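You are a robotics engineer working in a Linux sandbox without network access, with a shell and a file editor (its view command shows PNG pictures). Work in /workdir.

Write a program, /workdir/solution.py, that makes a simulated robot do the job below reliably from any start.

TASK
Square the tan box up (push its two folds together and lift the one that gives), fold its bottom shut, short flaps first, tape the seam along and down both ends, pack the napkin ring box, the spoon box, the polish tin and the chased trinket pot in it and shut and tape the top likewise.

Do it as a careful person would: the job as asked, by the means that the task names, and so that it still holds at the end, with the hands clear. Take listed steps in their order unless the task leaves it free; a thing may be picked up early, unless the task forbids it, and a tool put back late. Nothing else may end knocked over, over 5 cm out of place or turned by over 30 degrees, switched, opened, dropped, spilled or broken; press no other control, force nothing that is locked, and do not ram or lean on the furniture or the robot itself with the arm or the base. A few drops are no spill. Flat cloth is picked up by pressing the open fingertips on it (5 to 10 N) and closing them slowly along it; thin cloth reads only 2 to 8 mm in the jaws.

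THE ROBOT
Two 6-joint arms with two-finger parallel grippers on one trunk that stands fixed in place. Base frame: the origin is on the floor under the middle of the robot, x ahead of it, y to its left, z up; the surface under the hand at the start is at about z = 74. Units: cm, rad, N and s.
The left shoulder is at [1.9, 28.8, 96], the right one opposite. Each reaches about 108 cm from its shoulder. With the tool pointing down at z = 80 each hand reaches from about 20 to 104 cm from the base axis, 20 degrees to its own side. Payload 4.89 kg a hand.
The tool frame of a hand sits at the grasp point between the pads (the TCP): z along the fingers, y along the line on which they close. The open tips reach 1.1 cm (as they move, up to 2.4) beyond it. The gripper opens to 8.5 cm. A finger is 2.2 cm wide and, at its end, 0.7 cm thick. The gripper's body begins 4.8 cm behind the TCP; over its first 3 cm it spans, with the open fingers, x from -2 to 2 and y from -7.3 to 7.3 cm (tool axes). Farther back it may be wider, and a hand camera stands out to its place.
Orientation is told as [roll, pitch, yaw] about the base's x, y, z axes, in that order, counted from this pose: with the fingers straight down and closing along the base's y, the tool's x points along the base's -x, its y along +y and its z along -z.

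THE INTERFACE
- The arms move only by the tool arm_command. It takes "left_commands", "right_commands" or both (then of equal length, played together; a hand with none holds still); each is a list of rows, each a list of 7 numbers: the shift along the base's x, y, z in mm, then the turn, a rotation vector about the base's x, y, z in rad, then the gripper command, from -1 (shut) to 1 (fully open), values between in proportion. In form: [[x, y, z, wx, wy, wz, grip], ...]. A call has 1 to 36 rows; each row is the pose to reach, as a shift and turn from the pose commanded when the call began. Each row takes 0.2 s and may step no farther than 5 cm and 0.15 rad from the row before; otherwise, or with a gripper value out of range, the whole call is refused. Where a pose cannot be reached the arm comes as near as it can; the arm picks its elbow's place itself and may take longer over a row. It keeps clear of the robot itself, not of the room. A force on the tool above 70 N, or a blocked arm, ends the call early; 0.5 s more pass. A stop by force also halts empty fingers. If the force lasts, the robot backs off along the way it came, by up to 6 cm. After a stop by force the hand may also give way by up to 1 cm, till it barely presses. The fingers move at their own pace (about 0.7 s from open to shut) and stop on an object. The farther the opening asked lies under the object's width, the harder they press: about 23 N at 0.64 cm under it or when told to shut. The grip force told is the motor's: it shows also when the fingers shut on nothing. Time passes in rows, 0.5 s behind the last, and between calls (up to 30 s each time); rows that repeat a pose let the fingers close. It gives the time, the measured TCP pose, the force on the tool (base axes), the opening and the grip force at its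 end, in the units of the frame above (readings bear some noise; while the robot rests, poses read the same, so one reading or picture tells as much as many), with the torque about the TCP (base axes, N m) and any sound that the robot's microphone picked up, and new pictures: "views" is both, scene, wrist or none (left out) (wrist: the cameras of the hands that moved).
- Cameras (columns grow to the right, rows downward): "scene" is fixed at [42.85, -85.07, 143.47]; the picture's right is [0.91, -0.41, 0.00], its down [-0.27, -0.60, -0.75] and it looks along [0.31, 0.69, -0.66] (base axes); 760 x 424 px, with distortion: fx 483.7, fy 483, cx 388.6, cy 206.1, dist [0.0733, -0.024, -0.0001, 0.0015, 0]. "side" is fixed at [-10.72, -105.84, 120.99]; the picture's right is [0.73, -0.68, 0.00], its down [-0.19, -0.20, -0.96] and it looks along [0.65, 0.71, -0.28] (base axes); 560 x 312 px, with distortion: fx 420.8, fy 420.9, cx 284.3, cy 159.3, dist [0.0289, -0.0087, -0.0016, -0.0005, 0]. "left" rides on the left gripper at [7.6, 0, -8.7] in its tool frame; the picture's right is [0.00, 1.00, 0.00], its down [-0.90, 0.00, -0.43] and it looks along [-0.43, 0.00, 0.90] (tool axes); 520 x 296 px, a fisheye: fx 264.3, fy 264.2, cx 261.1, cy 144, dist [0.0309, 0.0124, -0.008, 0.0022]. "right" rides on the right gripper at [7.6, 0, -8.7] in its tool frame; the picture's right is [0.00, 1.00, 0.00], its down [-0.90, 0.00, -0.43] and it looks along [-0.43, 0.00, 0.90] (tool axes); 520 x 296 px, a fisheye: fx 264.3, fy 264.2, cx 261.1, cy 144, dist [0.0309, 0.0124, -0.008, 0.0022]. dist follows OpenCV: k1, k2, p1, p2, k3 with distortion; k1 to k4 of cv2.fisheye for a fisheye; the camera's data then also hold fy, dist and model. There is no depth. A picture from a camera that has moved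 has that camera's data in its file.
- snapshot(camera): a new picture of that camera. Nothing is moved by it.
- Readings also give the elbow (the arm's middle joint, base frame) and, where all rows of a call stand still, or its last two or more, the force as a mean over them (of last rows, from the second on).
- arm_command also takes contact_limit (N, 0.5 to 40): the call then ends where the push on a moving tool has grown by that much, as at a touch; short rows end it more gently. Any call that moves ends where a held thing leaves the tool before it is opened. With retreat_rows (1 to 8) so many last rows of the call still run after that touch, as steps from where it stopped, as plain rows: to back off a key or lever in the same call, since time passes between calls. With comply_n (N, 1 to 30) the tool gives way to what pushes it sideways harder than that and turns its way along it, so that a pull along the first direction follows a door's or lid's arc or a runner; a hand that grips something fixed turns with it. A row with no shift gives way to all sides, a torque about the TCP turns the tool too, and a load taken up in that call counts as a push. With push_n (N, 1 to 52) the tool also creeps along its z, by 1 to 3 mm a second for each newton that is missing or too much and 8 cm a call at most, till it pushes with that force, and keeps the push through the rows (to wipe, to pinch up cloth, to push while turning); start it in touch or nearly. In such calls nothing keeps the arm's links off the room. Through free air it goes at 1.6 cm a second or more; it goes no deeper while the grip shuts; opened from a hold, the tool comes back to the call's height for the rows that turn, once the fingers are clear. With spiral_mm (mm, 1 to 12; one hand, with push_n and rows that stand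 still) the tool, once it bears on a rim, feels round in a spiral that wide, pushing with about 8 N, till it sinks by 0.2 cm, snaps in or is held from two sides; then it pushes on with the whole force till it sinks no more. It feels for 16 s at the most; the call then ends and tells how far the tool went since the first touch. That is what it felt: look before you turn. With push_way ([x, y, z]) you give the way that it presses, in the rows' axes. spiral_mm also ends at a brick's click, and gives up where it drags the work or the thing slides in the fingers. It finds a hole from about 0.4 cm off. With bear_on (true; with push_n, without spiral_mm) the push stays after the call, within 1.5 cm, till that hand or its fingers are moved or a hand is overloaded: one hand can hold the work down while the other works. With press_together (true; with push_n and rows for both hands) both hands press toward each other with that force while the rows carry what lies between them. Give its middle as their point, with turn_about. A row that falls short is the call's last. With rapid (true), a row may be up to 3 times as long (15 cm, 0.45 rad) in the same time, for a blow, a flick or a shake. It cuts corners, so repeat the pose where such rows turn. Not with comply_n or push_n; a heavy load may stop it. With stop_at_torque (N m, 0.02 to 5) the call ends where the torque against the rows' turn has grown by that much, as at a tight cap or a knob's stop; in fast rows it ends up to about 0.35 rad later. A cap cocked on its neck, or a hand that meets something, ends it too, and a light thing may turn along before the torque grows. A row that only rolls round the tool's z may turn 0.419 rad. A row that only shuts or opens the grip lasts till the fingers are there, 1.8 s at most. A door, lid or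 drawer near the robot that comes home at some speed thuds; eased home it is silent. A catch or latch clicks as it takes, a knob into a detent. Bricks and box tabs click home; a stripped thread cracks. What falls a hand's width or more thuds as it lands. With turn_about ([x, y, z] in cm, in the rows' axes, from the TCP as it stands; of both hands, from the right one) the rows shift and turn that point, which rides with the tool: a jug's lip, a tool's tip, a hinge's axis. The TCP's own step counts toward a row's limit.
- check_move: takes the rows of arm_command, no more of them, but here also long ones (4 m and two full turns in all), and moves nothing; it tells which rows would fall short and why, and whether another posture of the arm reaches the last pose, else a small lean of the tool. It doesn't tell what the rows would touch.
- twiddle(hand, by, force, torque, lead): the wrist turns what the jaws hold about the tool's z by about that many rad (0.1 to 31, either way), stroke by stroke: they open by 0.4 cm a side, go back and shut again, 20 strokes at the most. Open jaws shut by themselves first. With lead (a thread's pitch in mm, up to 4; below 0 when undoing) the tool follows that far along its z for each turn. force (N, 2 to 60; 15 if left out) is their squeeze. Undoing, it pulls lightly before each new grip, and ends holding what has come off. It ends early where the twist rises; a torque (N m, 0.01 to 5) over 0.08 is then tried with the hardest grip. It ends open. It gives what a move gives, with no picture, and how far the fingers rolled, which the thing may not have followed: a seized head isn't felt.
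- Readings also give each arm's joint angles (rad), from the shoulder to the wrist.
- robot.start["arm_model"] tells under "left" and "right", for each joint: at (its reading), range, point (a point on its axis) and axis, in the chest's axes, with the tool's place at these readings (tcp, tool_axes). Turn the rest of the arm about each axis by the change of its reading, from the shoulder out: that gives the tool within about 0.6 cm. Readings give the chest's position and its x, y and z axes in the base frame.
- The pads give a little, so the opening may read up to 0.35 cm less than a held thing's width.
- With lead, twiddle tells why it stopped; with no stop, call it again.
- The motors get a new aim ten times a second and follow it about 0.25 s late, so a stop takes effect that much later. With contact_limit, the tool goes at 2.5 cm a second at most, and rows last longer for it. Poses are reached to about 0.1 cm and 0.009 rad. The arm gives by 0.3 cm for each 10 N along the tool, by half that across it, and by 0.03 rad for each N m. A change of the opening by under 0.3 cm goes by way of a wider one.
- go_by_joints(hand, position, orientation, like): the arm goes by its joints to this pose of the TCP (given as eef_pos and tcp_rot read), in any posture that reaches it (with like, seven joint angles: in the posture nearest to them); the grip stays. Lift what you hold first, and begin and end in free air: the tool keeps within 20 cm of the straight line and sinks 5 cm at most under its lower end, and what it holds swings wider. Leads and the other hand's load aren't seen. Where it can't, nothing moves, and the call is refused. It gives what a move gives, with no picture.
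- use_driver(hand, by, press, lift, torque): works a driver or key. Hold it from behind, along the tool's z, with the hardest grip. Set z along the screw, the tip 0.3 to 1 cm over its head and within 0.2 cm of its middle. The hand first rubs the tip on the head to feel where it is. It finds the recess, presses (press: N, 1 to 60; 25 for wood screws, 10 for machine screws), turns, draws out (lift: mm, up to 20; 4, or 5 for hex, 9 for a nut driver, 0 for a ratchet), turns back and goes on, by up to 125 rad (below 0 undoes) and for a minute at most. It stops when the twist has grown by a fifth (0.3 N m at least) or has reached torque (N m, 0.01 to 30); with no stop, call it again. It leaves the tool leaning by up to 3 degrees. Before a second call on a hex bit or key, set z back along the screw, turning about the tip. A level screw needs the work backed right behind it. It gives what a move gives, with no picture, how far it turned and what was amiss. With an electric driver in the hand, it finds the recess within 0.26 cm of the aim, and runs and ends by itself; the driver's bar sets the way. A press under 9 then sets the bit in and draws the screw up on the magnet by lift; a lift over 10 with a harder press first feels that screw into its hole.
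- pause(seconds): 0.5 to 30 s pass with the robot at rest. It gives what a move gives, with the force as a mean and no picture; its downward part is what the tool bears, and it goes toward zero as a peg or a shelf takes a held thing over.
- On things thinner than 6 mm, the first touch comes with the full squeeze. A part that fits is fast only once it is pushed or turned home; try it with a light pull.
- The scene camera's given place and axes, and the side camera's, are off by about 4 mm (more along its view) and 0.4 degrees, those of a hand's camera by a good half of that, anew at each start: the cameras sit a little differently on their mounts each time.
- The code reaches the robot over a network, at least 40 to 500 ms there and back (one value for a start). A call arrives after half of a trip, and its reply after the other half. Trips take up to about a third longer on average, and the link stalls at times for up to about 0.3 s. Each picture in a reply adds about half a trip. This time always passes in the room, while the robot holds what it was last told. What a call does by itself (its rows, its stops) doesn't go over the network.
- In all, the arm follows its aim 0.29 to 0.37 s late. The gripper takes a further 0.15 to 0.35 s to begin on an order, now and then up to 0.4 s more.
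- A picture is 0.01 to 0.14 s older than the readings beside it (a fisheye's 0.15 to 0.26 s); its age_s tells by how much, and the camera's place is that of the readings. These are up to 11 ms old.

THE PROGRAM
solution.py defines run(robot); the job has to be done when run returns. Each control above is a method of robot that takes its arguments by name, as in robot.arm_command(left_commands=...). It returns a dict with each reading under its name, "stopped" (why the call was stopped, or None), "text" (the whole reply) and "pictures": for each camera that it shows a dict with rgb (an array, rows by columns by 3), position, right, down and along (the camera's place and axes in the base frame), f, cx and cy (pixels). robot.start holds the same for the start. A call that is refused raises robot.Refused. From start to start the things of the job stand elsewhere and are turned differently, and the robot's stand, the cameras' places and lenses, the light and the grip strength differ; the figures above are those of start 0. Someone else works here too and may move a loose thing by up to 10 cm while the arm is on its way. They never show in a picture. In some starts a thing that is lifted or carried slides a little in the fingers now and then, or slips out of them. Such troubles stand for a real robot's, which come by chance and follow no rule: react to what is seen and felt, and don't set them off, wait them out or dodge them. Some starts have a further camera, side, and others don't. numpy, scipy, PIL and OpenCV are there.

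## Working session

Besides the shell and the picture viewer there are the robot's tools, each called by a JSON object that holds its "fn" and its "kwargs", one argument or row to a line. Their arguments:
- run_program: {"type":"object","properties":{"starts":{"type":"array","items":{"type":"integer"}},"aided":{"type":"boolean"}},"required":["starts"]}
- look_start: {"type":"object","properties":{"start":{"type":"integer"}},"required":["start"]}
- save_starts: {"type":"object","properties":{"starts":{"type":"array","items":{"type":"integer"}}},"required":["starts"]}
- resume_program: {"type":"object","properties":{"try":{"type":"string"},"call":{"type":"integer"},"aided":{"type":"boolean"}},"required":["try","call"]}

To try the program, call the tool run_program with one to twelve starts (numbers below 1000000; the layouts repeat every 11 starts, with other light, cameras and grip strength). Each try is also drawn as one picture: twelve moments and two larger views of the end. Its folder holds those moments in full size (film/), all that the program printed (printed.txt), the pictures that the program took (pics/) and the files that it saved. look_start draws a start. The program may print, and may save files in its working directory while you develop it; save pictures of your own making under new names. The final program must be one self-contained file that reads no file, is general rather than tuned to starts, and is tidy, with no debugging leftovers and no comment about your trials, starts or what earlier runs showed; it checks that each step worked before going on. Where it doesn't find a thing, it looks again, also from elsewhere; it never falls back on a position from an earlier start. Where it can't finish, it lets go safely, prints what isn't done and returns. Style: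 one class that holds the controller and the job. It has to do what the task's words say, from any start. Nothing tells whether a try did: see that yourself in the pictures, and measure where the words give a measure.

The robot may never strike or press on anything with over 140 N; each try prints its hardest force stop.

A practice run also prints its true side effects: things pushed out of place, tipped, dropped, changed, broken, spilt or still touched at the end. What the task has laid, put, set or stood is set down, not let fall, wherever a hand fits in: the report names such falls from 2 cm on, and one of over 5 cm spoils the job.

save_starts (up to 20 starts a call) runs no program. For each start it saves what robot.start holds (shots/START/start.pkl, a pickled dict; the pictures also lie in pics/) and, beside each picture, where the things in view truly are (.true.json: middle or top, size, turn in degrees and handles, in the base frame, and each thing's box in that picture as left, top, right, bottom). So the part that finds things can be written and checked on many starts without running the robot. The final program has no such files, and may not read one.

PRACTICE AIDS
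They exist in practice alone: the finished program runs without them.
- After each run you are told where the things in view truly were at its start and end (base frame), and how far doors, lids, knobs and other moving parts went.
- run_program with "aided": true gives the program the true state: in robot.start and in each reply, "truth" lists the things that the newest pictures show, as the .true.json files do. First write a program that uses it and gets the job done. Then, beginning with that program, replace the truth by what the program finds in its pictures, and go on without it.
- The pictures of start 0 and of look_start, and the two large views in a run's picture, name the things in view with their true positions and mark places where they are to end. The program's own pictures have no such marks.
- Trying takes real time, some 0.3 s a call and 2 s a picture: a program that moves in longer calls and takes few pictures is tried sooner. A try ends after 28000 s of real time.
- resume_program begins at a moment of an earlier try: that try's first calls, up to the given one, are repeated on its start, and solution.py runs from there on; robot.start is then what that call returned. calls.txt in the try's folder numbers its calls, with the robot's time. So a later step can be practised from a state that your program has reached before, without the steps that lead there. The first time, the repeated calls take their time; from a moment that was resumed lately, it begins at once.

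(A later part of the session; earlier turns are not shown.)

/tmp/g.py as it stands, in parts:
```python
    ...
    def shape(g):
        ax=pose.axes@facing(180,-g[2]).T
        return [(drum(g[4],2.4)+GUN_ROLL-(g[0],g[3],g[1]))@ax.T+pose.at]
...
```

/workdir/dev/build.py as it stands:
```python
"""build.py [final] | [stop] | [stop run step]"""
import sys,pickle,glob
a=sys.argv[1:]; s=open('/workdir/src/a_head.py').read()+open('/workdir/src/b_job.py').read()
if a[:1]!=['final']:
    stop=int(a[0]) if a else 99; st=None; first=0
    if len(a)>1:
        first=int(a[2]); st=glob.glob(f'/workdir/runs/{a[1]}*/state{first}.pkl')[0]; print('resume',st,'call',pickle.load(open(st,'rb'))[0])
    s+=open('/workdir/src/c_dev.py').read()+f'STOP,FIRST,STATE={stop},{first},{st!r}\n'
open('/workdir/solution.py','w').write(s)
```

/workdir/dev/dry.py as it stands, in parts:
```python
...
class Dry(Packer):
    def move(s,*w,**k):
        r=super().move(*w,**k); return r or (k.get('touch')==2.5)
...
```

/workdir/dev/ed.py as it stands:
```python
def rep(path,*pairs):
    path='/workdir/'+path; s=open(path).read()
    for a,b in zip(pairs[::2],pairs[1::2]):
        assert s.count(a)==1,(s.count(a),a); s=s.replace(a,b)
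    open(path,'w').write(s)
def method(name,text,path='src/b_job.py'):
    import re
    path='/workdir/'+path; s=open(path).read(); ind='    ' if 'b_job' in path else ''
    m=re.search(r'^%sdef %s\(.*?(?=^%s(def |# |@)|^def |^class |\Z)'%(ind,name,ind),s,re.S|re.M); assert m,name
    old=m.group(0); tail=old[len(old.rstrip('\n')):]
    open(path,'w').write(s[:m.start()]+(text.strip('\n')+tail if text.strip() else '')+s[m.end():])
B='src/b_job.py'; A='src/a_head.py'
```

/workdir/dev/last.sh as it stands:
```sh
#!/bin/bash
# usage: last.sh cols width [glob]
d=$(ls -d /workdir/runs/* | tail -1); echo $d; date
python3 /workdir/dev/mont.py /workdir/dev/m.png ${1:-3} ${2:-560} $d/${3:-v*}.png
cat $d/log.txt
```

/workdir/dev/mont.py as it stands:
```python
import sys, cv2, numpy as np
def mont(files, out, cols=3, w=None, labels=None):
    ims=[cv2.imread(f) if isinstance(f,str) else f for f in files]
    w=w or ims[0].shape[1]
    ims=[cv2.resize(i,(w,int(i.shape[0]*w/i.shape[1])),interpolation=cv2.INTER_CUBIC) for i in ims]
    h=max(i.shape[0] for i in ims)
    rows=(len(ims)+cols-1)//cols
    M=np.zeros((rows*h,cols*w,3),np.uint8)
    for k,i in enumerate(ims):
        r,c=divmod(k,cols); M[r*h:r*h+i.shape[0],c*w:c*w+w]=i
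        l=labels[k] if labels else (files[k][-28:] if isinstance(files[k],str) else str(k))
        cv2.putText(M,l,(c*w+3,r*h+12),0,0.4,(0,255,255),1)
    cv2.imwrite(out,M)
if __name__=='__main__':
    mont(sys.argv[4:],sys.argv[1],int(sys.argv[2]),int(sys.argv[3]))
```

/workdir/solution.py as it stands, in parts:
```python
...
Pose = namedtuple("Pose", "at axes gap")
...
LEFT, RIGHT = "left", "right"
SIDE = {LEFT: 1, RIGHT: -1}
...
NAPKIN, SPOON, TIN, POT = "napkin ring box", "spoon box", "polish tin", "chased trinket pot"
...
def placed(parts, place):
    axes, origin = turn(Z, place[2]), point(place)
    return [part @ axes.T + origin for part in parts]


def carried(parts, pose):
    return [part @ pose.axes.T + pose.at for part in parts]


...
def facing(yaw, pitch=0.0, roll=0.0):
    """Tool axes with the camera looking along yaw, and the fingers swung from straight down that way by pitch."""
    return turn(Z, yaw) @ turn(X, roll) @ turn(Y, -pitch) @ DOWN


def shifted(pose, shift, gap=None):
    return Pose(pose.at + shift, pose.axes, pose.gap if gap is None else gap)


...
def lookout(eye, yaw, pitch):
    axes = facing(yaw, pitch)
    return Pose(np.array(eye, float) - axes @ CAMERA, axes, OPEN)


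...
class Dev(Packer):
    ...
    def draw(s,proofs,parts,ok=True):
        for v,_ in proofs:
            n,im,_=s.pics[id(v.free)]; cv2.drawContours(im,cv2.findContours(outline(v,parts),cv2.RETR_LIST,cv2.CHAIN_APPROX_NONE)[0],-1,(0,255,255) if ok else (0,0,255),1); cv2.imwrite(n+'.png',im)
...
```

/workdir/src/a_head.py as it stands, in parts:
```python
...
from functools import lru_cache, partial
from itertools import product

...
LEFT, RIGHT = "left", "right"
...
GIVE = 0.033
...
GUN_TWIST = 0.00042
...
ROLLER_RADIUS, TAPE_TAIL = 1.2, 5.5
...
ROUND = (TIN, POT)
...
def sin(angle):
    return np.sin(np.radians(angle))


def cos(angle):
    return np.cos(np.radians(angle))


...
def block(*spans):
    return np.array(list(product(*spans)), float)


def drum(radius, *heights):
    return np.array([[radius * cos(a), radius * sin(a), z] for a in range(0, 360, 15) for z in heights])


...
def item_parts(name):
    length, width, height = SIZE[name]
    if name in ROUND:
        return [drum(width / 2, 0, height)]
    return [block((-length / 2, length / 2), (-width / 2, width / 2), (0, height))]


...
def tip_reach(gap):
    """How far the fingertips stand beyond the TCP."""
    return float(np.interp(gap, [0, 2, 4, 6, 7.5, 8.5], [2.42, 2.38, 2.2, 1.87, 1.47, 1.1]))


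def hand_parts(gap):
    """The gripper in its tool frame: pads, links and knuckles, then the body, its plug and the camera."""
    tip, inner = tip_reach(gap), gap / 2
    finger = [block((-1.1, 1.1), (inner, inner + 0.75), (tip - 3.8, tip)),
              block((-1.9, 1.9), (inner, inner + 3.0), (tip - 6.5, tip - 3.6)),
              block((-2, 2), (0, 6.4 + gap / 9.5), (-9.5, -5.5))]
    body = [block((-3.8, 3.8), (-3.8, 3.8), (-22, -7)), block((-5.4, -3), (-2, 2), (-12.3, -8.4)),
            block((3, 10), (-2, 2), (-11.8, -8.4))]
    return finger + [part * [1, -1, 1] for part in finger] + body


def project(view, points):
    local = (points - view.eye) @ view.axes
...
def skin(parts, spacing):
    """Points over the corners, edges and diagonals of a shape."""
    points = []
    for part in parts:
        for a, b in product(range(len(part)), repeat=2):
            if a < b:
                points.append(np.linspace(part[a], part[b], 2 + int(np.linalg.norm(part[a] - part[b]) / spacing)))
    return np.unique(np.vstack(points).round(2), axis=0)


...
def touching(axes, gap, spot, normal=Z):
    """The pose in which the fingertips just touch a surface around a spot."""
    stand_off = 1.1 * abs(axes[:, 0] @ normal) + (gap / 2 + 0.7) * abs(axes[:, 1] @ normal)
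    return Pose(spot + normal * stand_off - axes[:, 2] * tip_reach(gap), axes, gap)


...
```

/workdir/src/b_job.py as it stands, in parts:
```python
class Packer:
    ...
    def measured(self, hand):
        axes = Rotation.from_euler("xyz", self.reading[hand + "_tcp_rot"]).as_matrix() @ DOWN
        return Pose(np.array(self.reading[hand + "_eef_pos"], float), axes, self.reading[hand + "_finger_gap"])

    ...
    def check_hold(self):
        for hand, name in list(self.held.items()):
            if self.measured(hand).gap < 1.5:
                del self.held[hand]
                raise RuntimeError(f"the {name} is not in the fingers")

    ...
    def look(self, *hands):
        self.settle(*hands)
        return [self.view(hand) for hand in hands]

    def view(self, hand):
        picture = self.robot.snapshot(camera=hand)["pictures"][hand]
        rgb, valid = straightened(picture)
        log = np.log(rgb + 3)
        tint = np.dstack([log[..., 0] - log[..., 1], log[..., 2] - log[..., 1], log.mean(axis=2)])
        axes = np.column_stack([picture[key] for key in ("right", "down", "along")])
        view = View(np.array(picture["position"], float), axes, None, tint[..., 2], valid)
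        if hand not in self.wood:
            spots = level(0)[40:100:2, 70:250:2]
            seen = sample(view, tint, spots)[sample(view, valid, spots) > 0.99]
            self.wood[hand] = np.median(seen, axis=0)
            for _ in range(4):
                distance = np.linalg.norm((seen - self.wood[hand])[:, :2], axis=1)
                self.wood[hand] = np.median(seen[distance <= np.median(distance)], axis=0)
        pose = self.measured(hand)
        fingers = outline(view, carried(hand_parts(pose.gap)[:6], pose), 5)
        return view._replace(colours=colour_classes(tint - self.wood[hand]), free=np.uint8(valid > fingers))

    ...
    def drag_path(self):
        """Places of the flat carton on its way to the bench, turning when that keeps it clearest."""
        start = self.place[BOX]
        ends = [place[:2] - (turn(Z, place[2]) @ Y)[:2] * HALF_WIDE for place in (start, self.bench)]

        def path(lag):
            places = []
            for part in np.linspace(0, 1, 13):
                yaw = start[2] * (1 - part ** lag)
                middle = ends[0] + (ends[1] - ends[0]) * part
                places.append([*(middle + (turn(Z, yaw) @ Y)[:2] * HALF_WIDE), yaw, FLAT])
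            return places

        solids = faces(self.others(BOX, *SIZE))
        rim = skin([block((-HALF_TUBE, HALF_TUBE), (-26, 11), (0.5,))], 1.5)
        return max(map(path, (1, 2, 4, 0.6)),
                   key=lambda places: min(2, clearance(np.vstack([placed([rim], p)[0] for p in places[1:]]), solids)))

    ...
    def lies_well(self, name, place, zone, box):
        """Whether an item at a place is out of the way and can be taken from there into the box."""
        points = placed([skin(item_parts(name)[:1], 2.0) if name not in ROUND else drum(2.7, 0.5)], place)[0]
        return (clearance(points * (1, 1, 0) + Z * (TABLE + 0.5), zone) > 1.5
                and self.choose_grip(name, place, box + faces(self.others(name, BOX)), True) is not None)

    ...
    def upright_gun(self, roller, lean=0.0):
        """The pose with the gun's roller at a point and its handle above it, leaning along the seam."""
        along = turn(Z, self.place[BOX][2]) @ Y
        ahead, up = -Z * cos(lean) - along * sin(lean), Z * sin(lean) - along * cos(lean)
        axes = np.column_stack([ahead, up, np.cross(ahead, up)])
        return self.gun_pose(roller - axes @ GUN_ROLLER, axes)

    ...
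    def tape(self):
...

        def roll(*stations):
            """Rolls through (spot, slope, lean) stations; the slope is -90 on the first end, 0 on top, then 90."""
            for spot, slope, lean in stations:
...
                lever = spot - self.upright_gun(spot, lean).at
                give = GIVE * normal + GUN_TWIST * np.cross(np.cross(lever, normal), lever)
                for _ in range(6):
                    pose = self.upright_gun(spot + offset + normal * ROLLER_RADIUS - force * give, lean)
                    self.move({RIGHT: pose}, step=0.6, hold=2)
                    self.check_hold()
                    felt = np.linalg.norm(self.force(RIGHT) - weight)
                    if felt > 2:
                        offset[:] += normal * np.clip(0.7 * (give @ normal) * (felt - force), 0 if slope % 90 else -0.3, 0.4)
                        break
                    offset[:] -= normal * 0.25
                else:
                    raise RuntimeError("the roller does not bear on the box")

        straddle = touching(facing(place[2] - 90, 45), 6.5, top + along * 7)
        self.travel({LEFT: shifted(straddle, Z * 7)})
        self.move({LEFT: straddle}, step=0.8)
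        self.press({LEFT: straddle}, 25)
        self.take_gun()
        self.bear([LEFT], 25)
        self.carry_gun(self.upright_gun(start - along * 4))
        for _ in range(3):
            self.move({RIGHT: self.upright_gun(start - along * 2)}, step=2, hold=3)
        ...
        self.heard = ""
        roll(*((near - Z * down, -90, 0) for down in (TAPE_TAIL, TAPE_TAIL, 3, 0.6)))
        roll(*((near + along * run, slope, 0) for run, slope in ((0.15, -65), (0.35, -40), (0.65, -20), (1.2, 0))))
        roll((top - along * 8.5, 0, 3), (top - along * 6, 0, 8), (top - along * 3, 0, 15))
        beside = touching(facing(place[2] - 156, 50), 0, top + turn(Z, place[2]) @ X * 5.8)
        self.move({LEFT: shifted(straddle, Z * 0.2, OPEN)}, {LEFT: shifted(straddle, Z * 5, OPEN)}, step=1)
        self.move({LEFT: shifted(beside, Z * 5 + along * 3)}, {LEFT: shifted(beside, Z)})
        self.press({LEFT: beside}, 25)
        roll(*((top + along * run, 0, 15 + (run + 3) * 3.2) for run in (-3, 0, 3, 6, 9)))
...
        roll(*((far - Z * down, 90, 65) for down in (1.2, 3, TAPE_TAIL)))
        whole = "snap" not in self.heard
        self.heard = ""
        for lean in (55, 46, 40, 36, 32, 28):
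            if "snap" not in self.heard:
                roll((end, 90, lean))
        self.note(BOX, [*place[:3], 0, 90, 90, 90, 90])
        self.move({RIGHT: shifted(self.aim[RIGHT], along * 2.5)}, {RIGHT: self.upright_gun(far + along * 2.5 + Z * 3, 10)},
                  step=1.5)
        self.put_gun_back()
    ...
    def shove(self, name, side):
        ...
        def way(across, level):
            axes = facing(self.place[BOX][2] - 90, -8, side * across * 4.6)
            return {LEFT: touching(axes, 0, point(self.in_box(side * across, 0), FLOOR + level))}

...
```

View /workdir/dev/m.png

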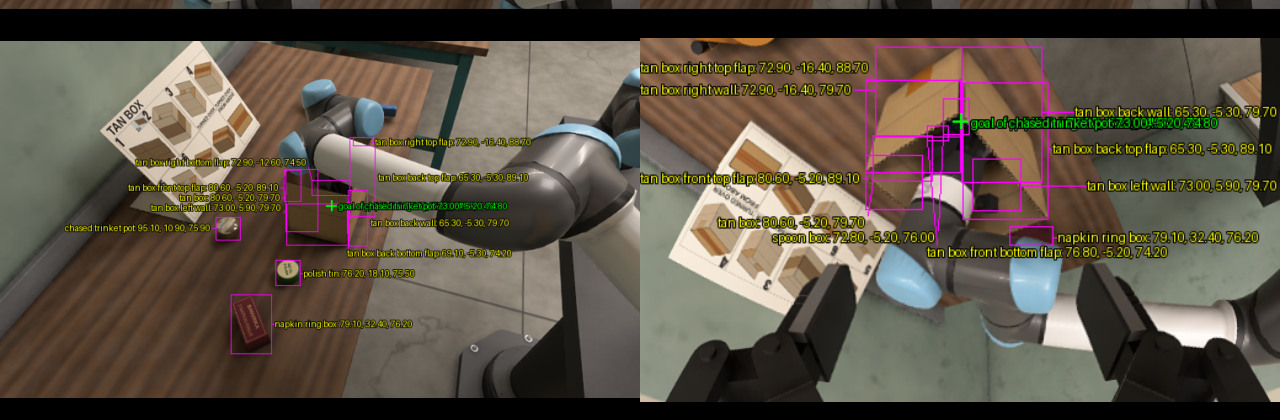

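```bash
cd /workdir && cat > /tmp/e.py <<'E'
import sys; sys.path.insert(0,'/workdir/dev')
from ed import *
method('hand_parts','''
def hand_parts(gap):
    """The gripper in its tool frame: pads, links and knuckles, then the body, its plug and the camera."""
    tip, inner = tip_reach(gap), gap / 2
    swing = 39 - 5.2 * gap
    knuckle = block((-2, 2), (0, 3.8 + 3.17 * cos(swing)), np.array([-9, -7.6]) + 3.17 * sin(swing))
    finger = [block((-1.1, 1.1), (inner, inner + 0.75), (tip - 3.8, tip)),
              block((-1.9, 1.9), (inner, inner + 3.1), (tip - 6.5, tip - 3.6)),
              np.vstack([knuckle, block((-2, 2), (inner + 3.1,), (tip - 4.8,)), block((-2, 2), (0, 3.8), (-9.3,))])]
    body = [drum(3.8, -22, -7), block((-5.4, -3), (-2, 2), (-12.3, -8.4)), block((3, 10), (-2, 2), (-11.8, -8.4))]
    return finger + [part * [1, -1, 1] for part in finger] + body
''',A)
rep(A,'''    points = []
    for part in parts:
        for a, b in product(range(len(part)), repeat=2):
            if a < b:
                points.append(np.linspace(part[a], part[b], 2 + int(np.linalg.norm(part[a] - part[b]) / spacing)))
''','''    points = []
    for part in parts:
        for triangle in ConvexHull(part).simplices:
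            for a, b in combinations(part[np.sort(triangle)], 2):
                points.append(np.linspace(a, b, 2 + int(np.linalg.norm(a - b) / spacing)))
''','Points over the corners, edges and diagonals of a shape.','Points along the edges and face diagonals of a shape.',"import product","import combinations, product")
rep(B,"side * across * 4.6","side * across * 6","[skin(item_parts(name)[:1], 2.0) if name not in ROUND else drum(2.7, 0.5)]","[skin(item_parts(name), 2.0)]")
s=open('/workdir/'+B).read(); a=s.index("        def roll(*stations):"); b=s.index("        straddle = touching(")
s=s[:a]+'''        def roller(spot, slope, lean, force):
            """The way that presses the roller on a spot; the slope is -90 on the first end, 0 on top, then 90."""
            normal, lever = Z * cos(slope) + along * sin(slope), spot - self.upright_gun(spot, lean).at
            give = GIVE * normal + GUN_TWIST * np.cross(np.cross(lever, normal), lever)
            return {RIGHT: self.upright_gun(spot + offset + normal * ROLLER_RADIUS - force * give, lean)}

        def roll(*stations):
            """Rolls through (spot, slope, lean) stations, and corrects the offset by the force that is felt."""
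            for spot, slope, lean in stations:
                normal, force = Z * cos(slope) + along * sin(slope), {0: 8.5, 90: 6}.get(abs(slope), 5)
                for _ in range(6):
                    self.move(roller(spot, slope, lean, force), step=0.6, hold=2)
                    self.check_hold()
                    felt = np.linalg.norm(self.force(RIGHT) - weight)
                    if felt > 2:
                        break
                    offset[:] -= normal * 0.25
                if not 2 < felt < 24:
                    raise RuntimeError("the roller does not run on the box")
                error = (self.aim[RIGHT].at - roller(spot, slope, lean, felt)[RIGHT].at) @ normal
                offset[:] += normal * np.clip(0.7 * error, 0 if slope % 90 else -0.3, 0.4)

'''+s[b:]
open('/workdir/'+B,'w').write(s)
rep(B,'''        roll((far - along * 0.8, 0, 58), (far - along * 0.3, 25, 61), (far - along * 0.2, 50, 63), (far - Z * 0.3, 75, 64))
        roll(*((far - Z * down, 90, 65) for down in (1.2, 3, TAPE_TAIL)))
''','''        self.move(*(roller(far + (along * 0.5 - Z * 0.3) * sin(slope), slope, 60 + slope / 18, force)
                    for slope, force in ((20, 4), (40, 2), (60, 1), (80, 1))),
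                  roller(far + along * 0.4 - Z * 1.2, 90, 65, 1), step=0.4)
        roll(*((far - Z * down, 90, 65) for down in (1.7, 3.3, TAPE_TAIL)))
''',"for run in (-3, 0, 3, 6, 9)))","for run in (-3, 0, 3.5, 7, 10.3)))")
E
python3 /tmp/e.py; python3 dev/dry.py 7 2>&1 | cut -c1-200 | head -20; python3 dev/build.py 99 029 9
```

```text
start 7
Stopped, because QH6154 Qhull precision error: Initial simplex is flat (facet 1 is coplanar with the interior point)

While executing:  | qhull i Qt
Options selected for Qhull 2020.2.r 2020/08/31:
  run-id 984514908  incidence  Qtriangulate  _pre-merge  _zero-centrum
  _max-width 37  Error-roundoff 3.2e-14  _one-merge 2.3e-13
  _near-inside 1.1e-12  Visible-distance 6.5e-14  U-max-coplanar 6.5e-14
  Width-outside 1.3e-13  _wide-facet 3.9e-13  _maxoutside 2.6e-13

The input to qhull appears to be less than 3 dimensional, or a
computation has overflowed.

Qhull could not construct a clearly convex simplex from points:
- p3(v4):    13    11   0.5
- p1(v3):   -13    11   0.5
- p2(v2):    13   -26   0.5
- p0(v1):   -13   -26   0.5

The center point is coplanar with a facet, or a vertex is coplanar
resume /workdir/runs/029_start7/state9.pkl call 91
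```

{"fn": "resume_program", "kwargs": {
  "try": "029_start7",
  "call": 91,
  "aided": true
}}

```text
start 7: the program ran to its end; ended at 478 s after 96 calls; force stops 0; side effects: order spoons is still touched; picture: runs/033_start7/film.png
truly, at the start (base frame, cm): tan box middle [76.5, -2.5, 74.2], turned -90.0 degrees; napkin ring box middle [79.1, 32.4, 76.2], turned 133.0 degrees; tan box inside top [71.5, -2.5, 81.8], turned -90.0 degrees; spoon box middle [65.6, 31.2, 75.3], turned 130.0 degrees; polish tin middle [75.6, 16.8, 75.5], turned 123.0 degrees; chased trinket pot middle [95.1, 10.9, 75.9], turned -151.0 degrees; tan box right bottom flap middle [67.5, -21.0, 74.4], turned to -0.0 degrees (shut 90.0, open 0.0); tan box back bottom flap middle [67.1, -17.5, 75.1], turned to 0.0 degrees (shut 90.0, open 0.0); tan box right wall middle [76.5, -21.0, 74.4], turned to 2.0 degrees (shut 90.0, open 0.0); tan box back wall middle [76.5, -17.5, 75.1], turned to 178.0 degrees (shut 90.0, open 0.0); tan box right top flap middle [85.5, -21.0, 74.4], turned to -0.0 degrees (shut 90.0, open 0.0); blue tape gun middle [78.9, -43.6, 76.9], turned 10.0 degrees; tan box back top flap middle [85.9, -17.5, 75.1], turned to 0.0 degrees (shut 90.0, open 0.0); tan box front bottom flap middle [67.1, -2.5, 74.2], turned to 0.0 degrees (shut 90.0, open 0.0); tan box left bottom flap middle [67.5, 1.0, 74.8], turned to 0.0 degrees (shut 90.0, open 0.0); tan box left wall middle [76.5, 1.0, 74.8], turned to 2.0 degrees (shut 90.0, open 0.0)
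truly, at the end (base frame, cm): tan box middle [80.7, -5.2, 79.7], turned -90.0 degrees; napkin ring box middle [79.1, 32.4, 76.2], turned 133.0 degrees; tan box inside top [73.0, -5.2, 74.8], turned -90.0 degrees; spoon box middle [72.6, -5.5, 76.0], turned 91.0 degrees; polish tin middle [76.2, 18.1, 75.5], turned 123.0 degrees; chased trinket pot middle [95.1, 10.9, 75.9], turned -151.0 degrees; tan box back wall middle [65.3, -5.3, 79.7], turned to 90.2 degrees (shut 90.0, open 0.0); tan box back bottom flap middle [69.2, -5.3, 74.2], turned to 90.1 degrees (shut 90.0, open 0.0); tan box front bottom flap middle [76.9, -5.2, 74.2], turned to 90.1 degrees (shut 90.0, open 0.0); tan box right bottom flap middle [73.1, -12.6, 74.5], turned to 89.8 degrees (shut 90.0, open 0.0); tan box left bottom flap middle [73.0, 2.1, 74.5], turned to 89.8 degrees (shut 90.0, open 0.0); tan box back top flap middle [65.4, -5.3, 89.1], turned to 1.1 degrees (shut 90.0, open 0.0); tan box right wall middle [73.1, -16.4, 79.7], turned to 89.8 degrees (shut 90.0, open 0.0); tan box left wall middle [72.9, 5.9, 79.7], turned to 89.8 degrees (shut 90.0, open 0.0); tan box front top flap middle [80.7, -5.2, 89.1], turned to -0.4 degrees (shut 90.0, open 0.0); tan box right top flap middle [73.1, -16.4, 88.7], turned to -0.0 degrees (shut 90.0, open 0.0)
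truly, parts that move: tan box right bottom flap turns from 90 (shut) to 0 (open) degrees: -0 at the start, -0 to 90.3 on the way, 89.8 at the end; tan box back bottom flap turns from 90 (shut) to 0 (open) degrees: 0 at the start, 0 to 90.3 on the way, 90.1 at the end; tan box right wall turns from 90 (shut) to 0 (open) degrees: 2 at the start, 2 to 90.2 on the way, 89.8 at the end; tan box back wall turns from 90 (shut) to 0 (open) degrees: 178 at the start, 89.8 to 178 on the way, 90.2 at the end; tan box right top flap turns from 90 (shut) to 0 (open) degrees: -0 at the start, -0 to -0 on the way, -0 at the end; tan box back top flap turns from 90 (shut) to 0 (open) degrees: 0 at the start, 0 to 2.3 on the way, 1.1 at the end; tan box front bottom flap turns from 90 (shut) to 0 (open) degrees: 0 at the start, 0 to 90.3 on the way, 90.1 at the end; tan box left bottom flap turns from 90 (shut) to 0 (open) degrees: 0 at the start, 0 to 90.2 on the way, 89.8 at the end
Stopped, because the fingers do not get behind the spoon box. Not done: pack the spoon box, pack the napkin ring box, pack the polish tin, pack the chased trinket pot, fold the short flaps of the top, turn the box for taping the top, fold the long flaps of the top, tape the top.
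```

```bash
cd /workdir && dev/last.sh 4 450 | grep -v "carry_box\|fold_fl\|find_box\|take_gun\|/press\|/travel\|put_gun\|pack/pick" | cut -c1-130 | sed -n '27,$p' | sed 's/  */ /g'
```

```text
125 [317] tape/roll r [ 57.9 3.4 108.8] F[ 0 -1 5] g2.2 heard: rip
126 [320] tape/roll r [ 53.5 7.1 106.2] F[0 0 5] g2.2 heard: rip, rip
127 [324] tape r [ 50.9 9.4 102.6] F[-1 0 -4] g2.2
128 [326] tape/roll r [ 51.4 9. 102.5] F[-3 2 -4] g2.2 heard: rip
129 [328] tape/roll r [ 51.4 8.8 100.9] F[-4 3 -3] g2.2 heard: rip
130 [330] tape/roll r [51.5 8.8 98.8] F[-5 4 -4] g2.2 heard: rip
131 [333] tape/roll r [ 53.4 7.3 101.3] F[-5 5 -4] g2.2
132 [335] tape/roll r [ 55.3 5.8 103.2] F[-5 4 -4] g2.2
133 [337] tape/roll r [ 56.6 4.7 104.4] F[-7 5 -4] g2.2 heard: snap
134 [341] tape r [ 62.4 -0.2 115.3] F[ 0 0 -4] g2.2
142 [365] tape l [77.2 -2.3 98.2] F[0 1 0] g0.0
 SEE tan box [73.32 -8.69 51.25 0. 90. 90. 90. 90. ] c=0.93 TRUE [73.5 -8.7 87.1] 52.0 backB=90.3 frontB=90.2 frontT=-
=== step 10 turn the box back (call 145) 15:57:11
 SEE tan box [72.7 -5.14 0.89 0. 90. 90. 90. 90. ] c=0.96 TRUE [73.1 -5.25 87.1 ] 1.0 backB=90.2 frontB=90.2 frontT
=== step 11 lay the box on its side (call 155) 15:57:29
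=== step 12 stand it top up (call 163) 15:57:48
 SEE tan box [72.76 -5.18 0.89 0. 2.05 2.18 1.59 1.36] c=0.96 TRUE [73. -5.25 79.7 ] 0.0 backT=1.1 leftW=89.8 rightW=8
=== step 13 pack the spoon box (call 173) 15:58:11
 SEE spoon box [ 65.49 31.15 130.13] c=0.91 TRUE [65.6, 31.2, 75.3] 130.0 0
181 [465] pack/set_down l [72.7 -5.5 79.3] F[ 0 1 -1] g4.4
182 [468] pack/set_down l [72.6 -5.6 77.7] F[0 0 1] g4.4 stopped in row 11 (left hand): the force on the tool changed by as much a
183 [470] pack/set_down l [72.6 -5.6 77.7] F[0 0 0] g5.5
184 [471] pack/shove l [72.6 -5.5 81.1] F[0 0 0] g5.5
185 [473] pack/shove l [72.6 -5.4 81.1] F[0 0 0] g0.0
186 [475] pack/shove l [70. -5.5 81. ] F[0 0 0] g0.0
187 [477] pack/shove l [70.1 -5.4 79.3] F[-1 1 2] g0.0 stopped in row 6 (left hand): the force on the tool changed by as much as
!!! TROUBLE the fingers do not get behind the spoon box
```

```bash
cd /workdir && sed -i 's/(-26, 11), (0.5,))\], 1.5)/(-26, 11), (0.2, 0.8))], 1.5)/' src/b_job.py && python3 dev/build.py 99 033 13 && cat >> solution.py <<'E'
def xp(s):
    s.aim={h:s.measured(h) for h in SIDE}; s.aim[LEFT]=s.aim[LEFT]._replace(gap=0); s.robot.n=187
    def shot(h,extra=[]):
        v=s.look(h)[0]; p=s.measured(LEFT)
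        for q in carried(hand_parts(p.gap),p)[:6 if h==LEFT else 9]+extra: s.draw([(v,0)],[q])
    shot(LEFT,[placed(item_parts(SPOON),(72.6,-5.5,91))[0]+Z*.7])
    s.move({LEFT:Pose(np.array([72.8,-5.4,82]),facing(-90,-8),0)},step=1); s.move({LEFT:shifted(s.aim[LEFT],Z*20)},step=2)
    at=np.array([48.,5,102])
    s.move({LEFT:Pose(at,facing(-90,0),0)}); s.move({RIGHT:lookout(at+(0,-20,4),90,90-25.5)},hold=3); shot(RIGHT)
    s.move({LEFT:s.aim[LEFT]._replace(gap=5.4)},hold=3); shot(RIGHT)
    s.move({LEFT:Pose(at,facing(0,0),5.4)},hold=3); shot(RIGHT)
Dev.run=xp
E
```

```text
resume /workdir/runs/033_start7/state13.pkl call 173
```

{"fn": "resume_program", "kwargs": {
  "try": "033_start7",
  "call": 187
}}

```text
start 7: the program ran to its end; ended at 496 s after 10 calls; force stops 0; side effects: none; picture: runs/034_start7/film.png
truly, at the start (base frame, cm): tan box middle [76.5, -2.5, 74.2], turned -90.0 degrees; napkin ring box middle [79.1, 32.4, 76.2], turned 133.0 degrees; tan box inside top [71.5, -2.5, 81.8], turned -90.0 degrees; spoon box middle [65.6, 31.2, 75.3], turned 130.0 degrees; polish tin middle [75.6, 16.8, 75.5], turned 123.0 degrees; chased trinket pot middle [95.1, 10.9, 75.9], turned -151.0 degrees; tan box right bottom flap middle [67.5, -21.0, 74.4], turned to -0.0 degrees (shut 90.0, open 0.0); tan box back bottom flap middle [67.1, -17.5, 75.1], turned to 0.0 degrees (shut 90.0, open 0.0); tan box right wall middle [76.5, -21.0, 74.4], turned to 2.0 degrees (shut 90.0, open 0.0); tan box back wall middle [76.5, -17.5, 75.1], turned to 178.0 degrees (shut 90.0, open 0.0); tan box right top flap middle [85.5, -21.0, 74.4], turned to -0.0 degrees (shut 90.0, open 0.0); blue tape gun middle [78.9, -43.6, 76.9], turned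 10.0 degrees; tan box back top flap middle [85.9, -17.5, 75.1], turned to 0.0 degrees (shut 90.0, open 0.0); tan box front bottom flap middle [67.1, -2.5, 74.2], turned to 0.0 degrees (shut 90.0, open 0.0); tan box left bottom flap middle [67.5, 1.0, 74.8], turned to 0.0 degrees (shut 90.0, open 0.0); tan box left wall middle [76.5, 1.0, 74.8], turned to 2.0 degrees (shut 90.0, open 0.0)
truly, at the end (base frame, cm): tan box middle [80.7, -5.2, 79.7], turned -90.0 degrees; napkin ring box middle [79.1, 32.4, 76.2], turned 133.0 degrees; tan box inside top [73.0, -5.2, 74.8], turned -90.0 degrees; spoon box middle [72.8, -5.5, 76.0], turned 91.0 degrees; polish tin middle [76.2, 18.1, 75.5], turned 123.0 degrees; chased trinket pot middle [95.1, 10.9, 75.9], turned -151.0 degrees; tan box back top flap middle [65.4, -5.3, 89.1], turned to 1.1 degrees (shut 90.0, open 0.0); tan box left top flap middle [72.9, 5.9, 88.7], turned to 0.0 degrees (shut 90.0, open 0.0); tan box back wall middle [65.3, -5.3, 79.7], turned to 90.2 degrees (shut 90.0, open 0.0); tan box left wall middle [72.9, 5.9, 79.7], turned to 89.8 degrees (shut 90.0, open 0.0); tan box right top flap middle [73.1, -16.4, 88.7], turned to -0.0 degrees (shut 90.0, open 0.0); tan box back bottom flap middle [69.2, -5.3, 74.2], turned to 90.1 degrees (shut 90.0, open 0.0); tan box front top flap middle [80.7, -5.2, 89.1], turned to -0.4 degrees (shut 90.0, open 0.0); tan box left bottom flap middle [73.0, 2.1, 74.5], turned to 89.8 degrees (shut 90.0, open 0.0); tan box right wall middle [73.1, -16.4, 79.7], turned to 89.8 degrees (shut 90.0, open 0.0); tan box right bottom flap middle [73.1, -12.6, 74.5], turned to 89.8 degrees (shut 90.0, open 0.0)
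truly, parts that move: tan box right bottom flap turns from 90 (shut) to 0 (open) degrees: -0 at the start, -0 to 90.3 on the way, 89.8 at the end; tan box back bottom flap turns from 90 (shut) to 0 (open) degrees: 0 at the start, 0 to 90.3 on the way, 90.1 at the end; tan box right wall turns from 90 (shut) to 0 (open) degrees: 2 at the start, 2 to 90.2 on the way, 89.8 at the end; tan box back wall turns from 90 (shut) to 0 (open) degrees: 178 at the start, 89.8 to 178 on the way, 90.2 at the end; tan box right top flap turns from 90 (shut) to 0 (open) degrees: -0 at the start, -0 to -0 on the way, -0 at the end; tan box back top flap turns from 90 (shut) to 0 (open) degrees: 0 at the start, 0 to 2.3 on the way, 1.1 at the end; tan box front bottom flap turns from 90 (shut) to 0 (open) degrees: 0 at the start, 0 to 90.3 on the way, 90.1 at the end; tan box left bottom flap turns from 90 (shut) to 0 (open) degrees: 0 at the start, 0 to 90.2 on the way, 89.8 at the end
```

```bash
cd /workdir && dev/last.sh 2 900 | cut -c1-150 | tail -4
```

```text
191 [485] xp l [ 48.2   4.8 102.2] F[-2  0  0] g0.0
192 [488] xp r [ 48.   -3.8 108.9] F[0 1 0] g8.5
194 [491] xp l [ 48.3   4.8 102.2] F[0 0 0] g5.4
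196 [496] xp l [ 48.    5.  102.1] F[0 0 0] g5.4
```

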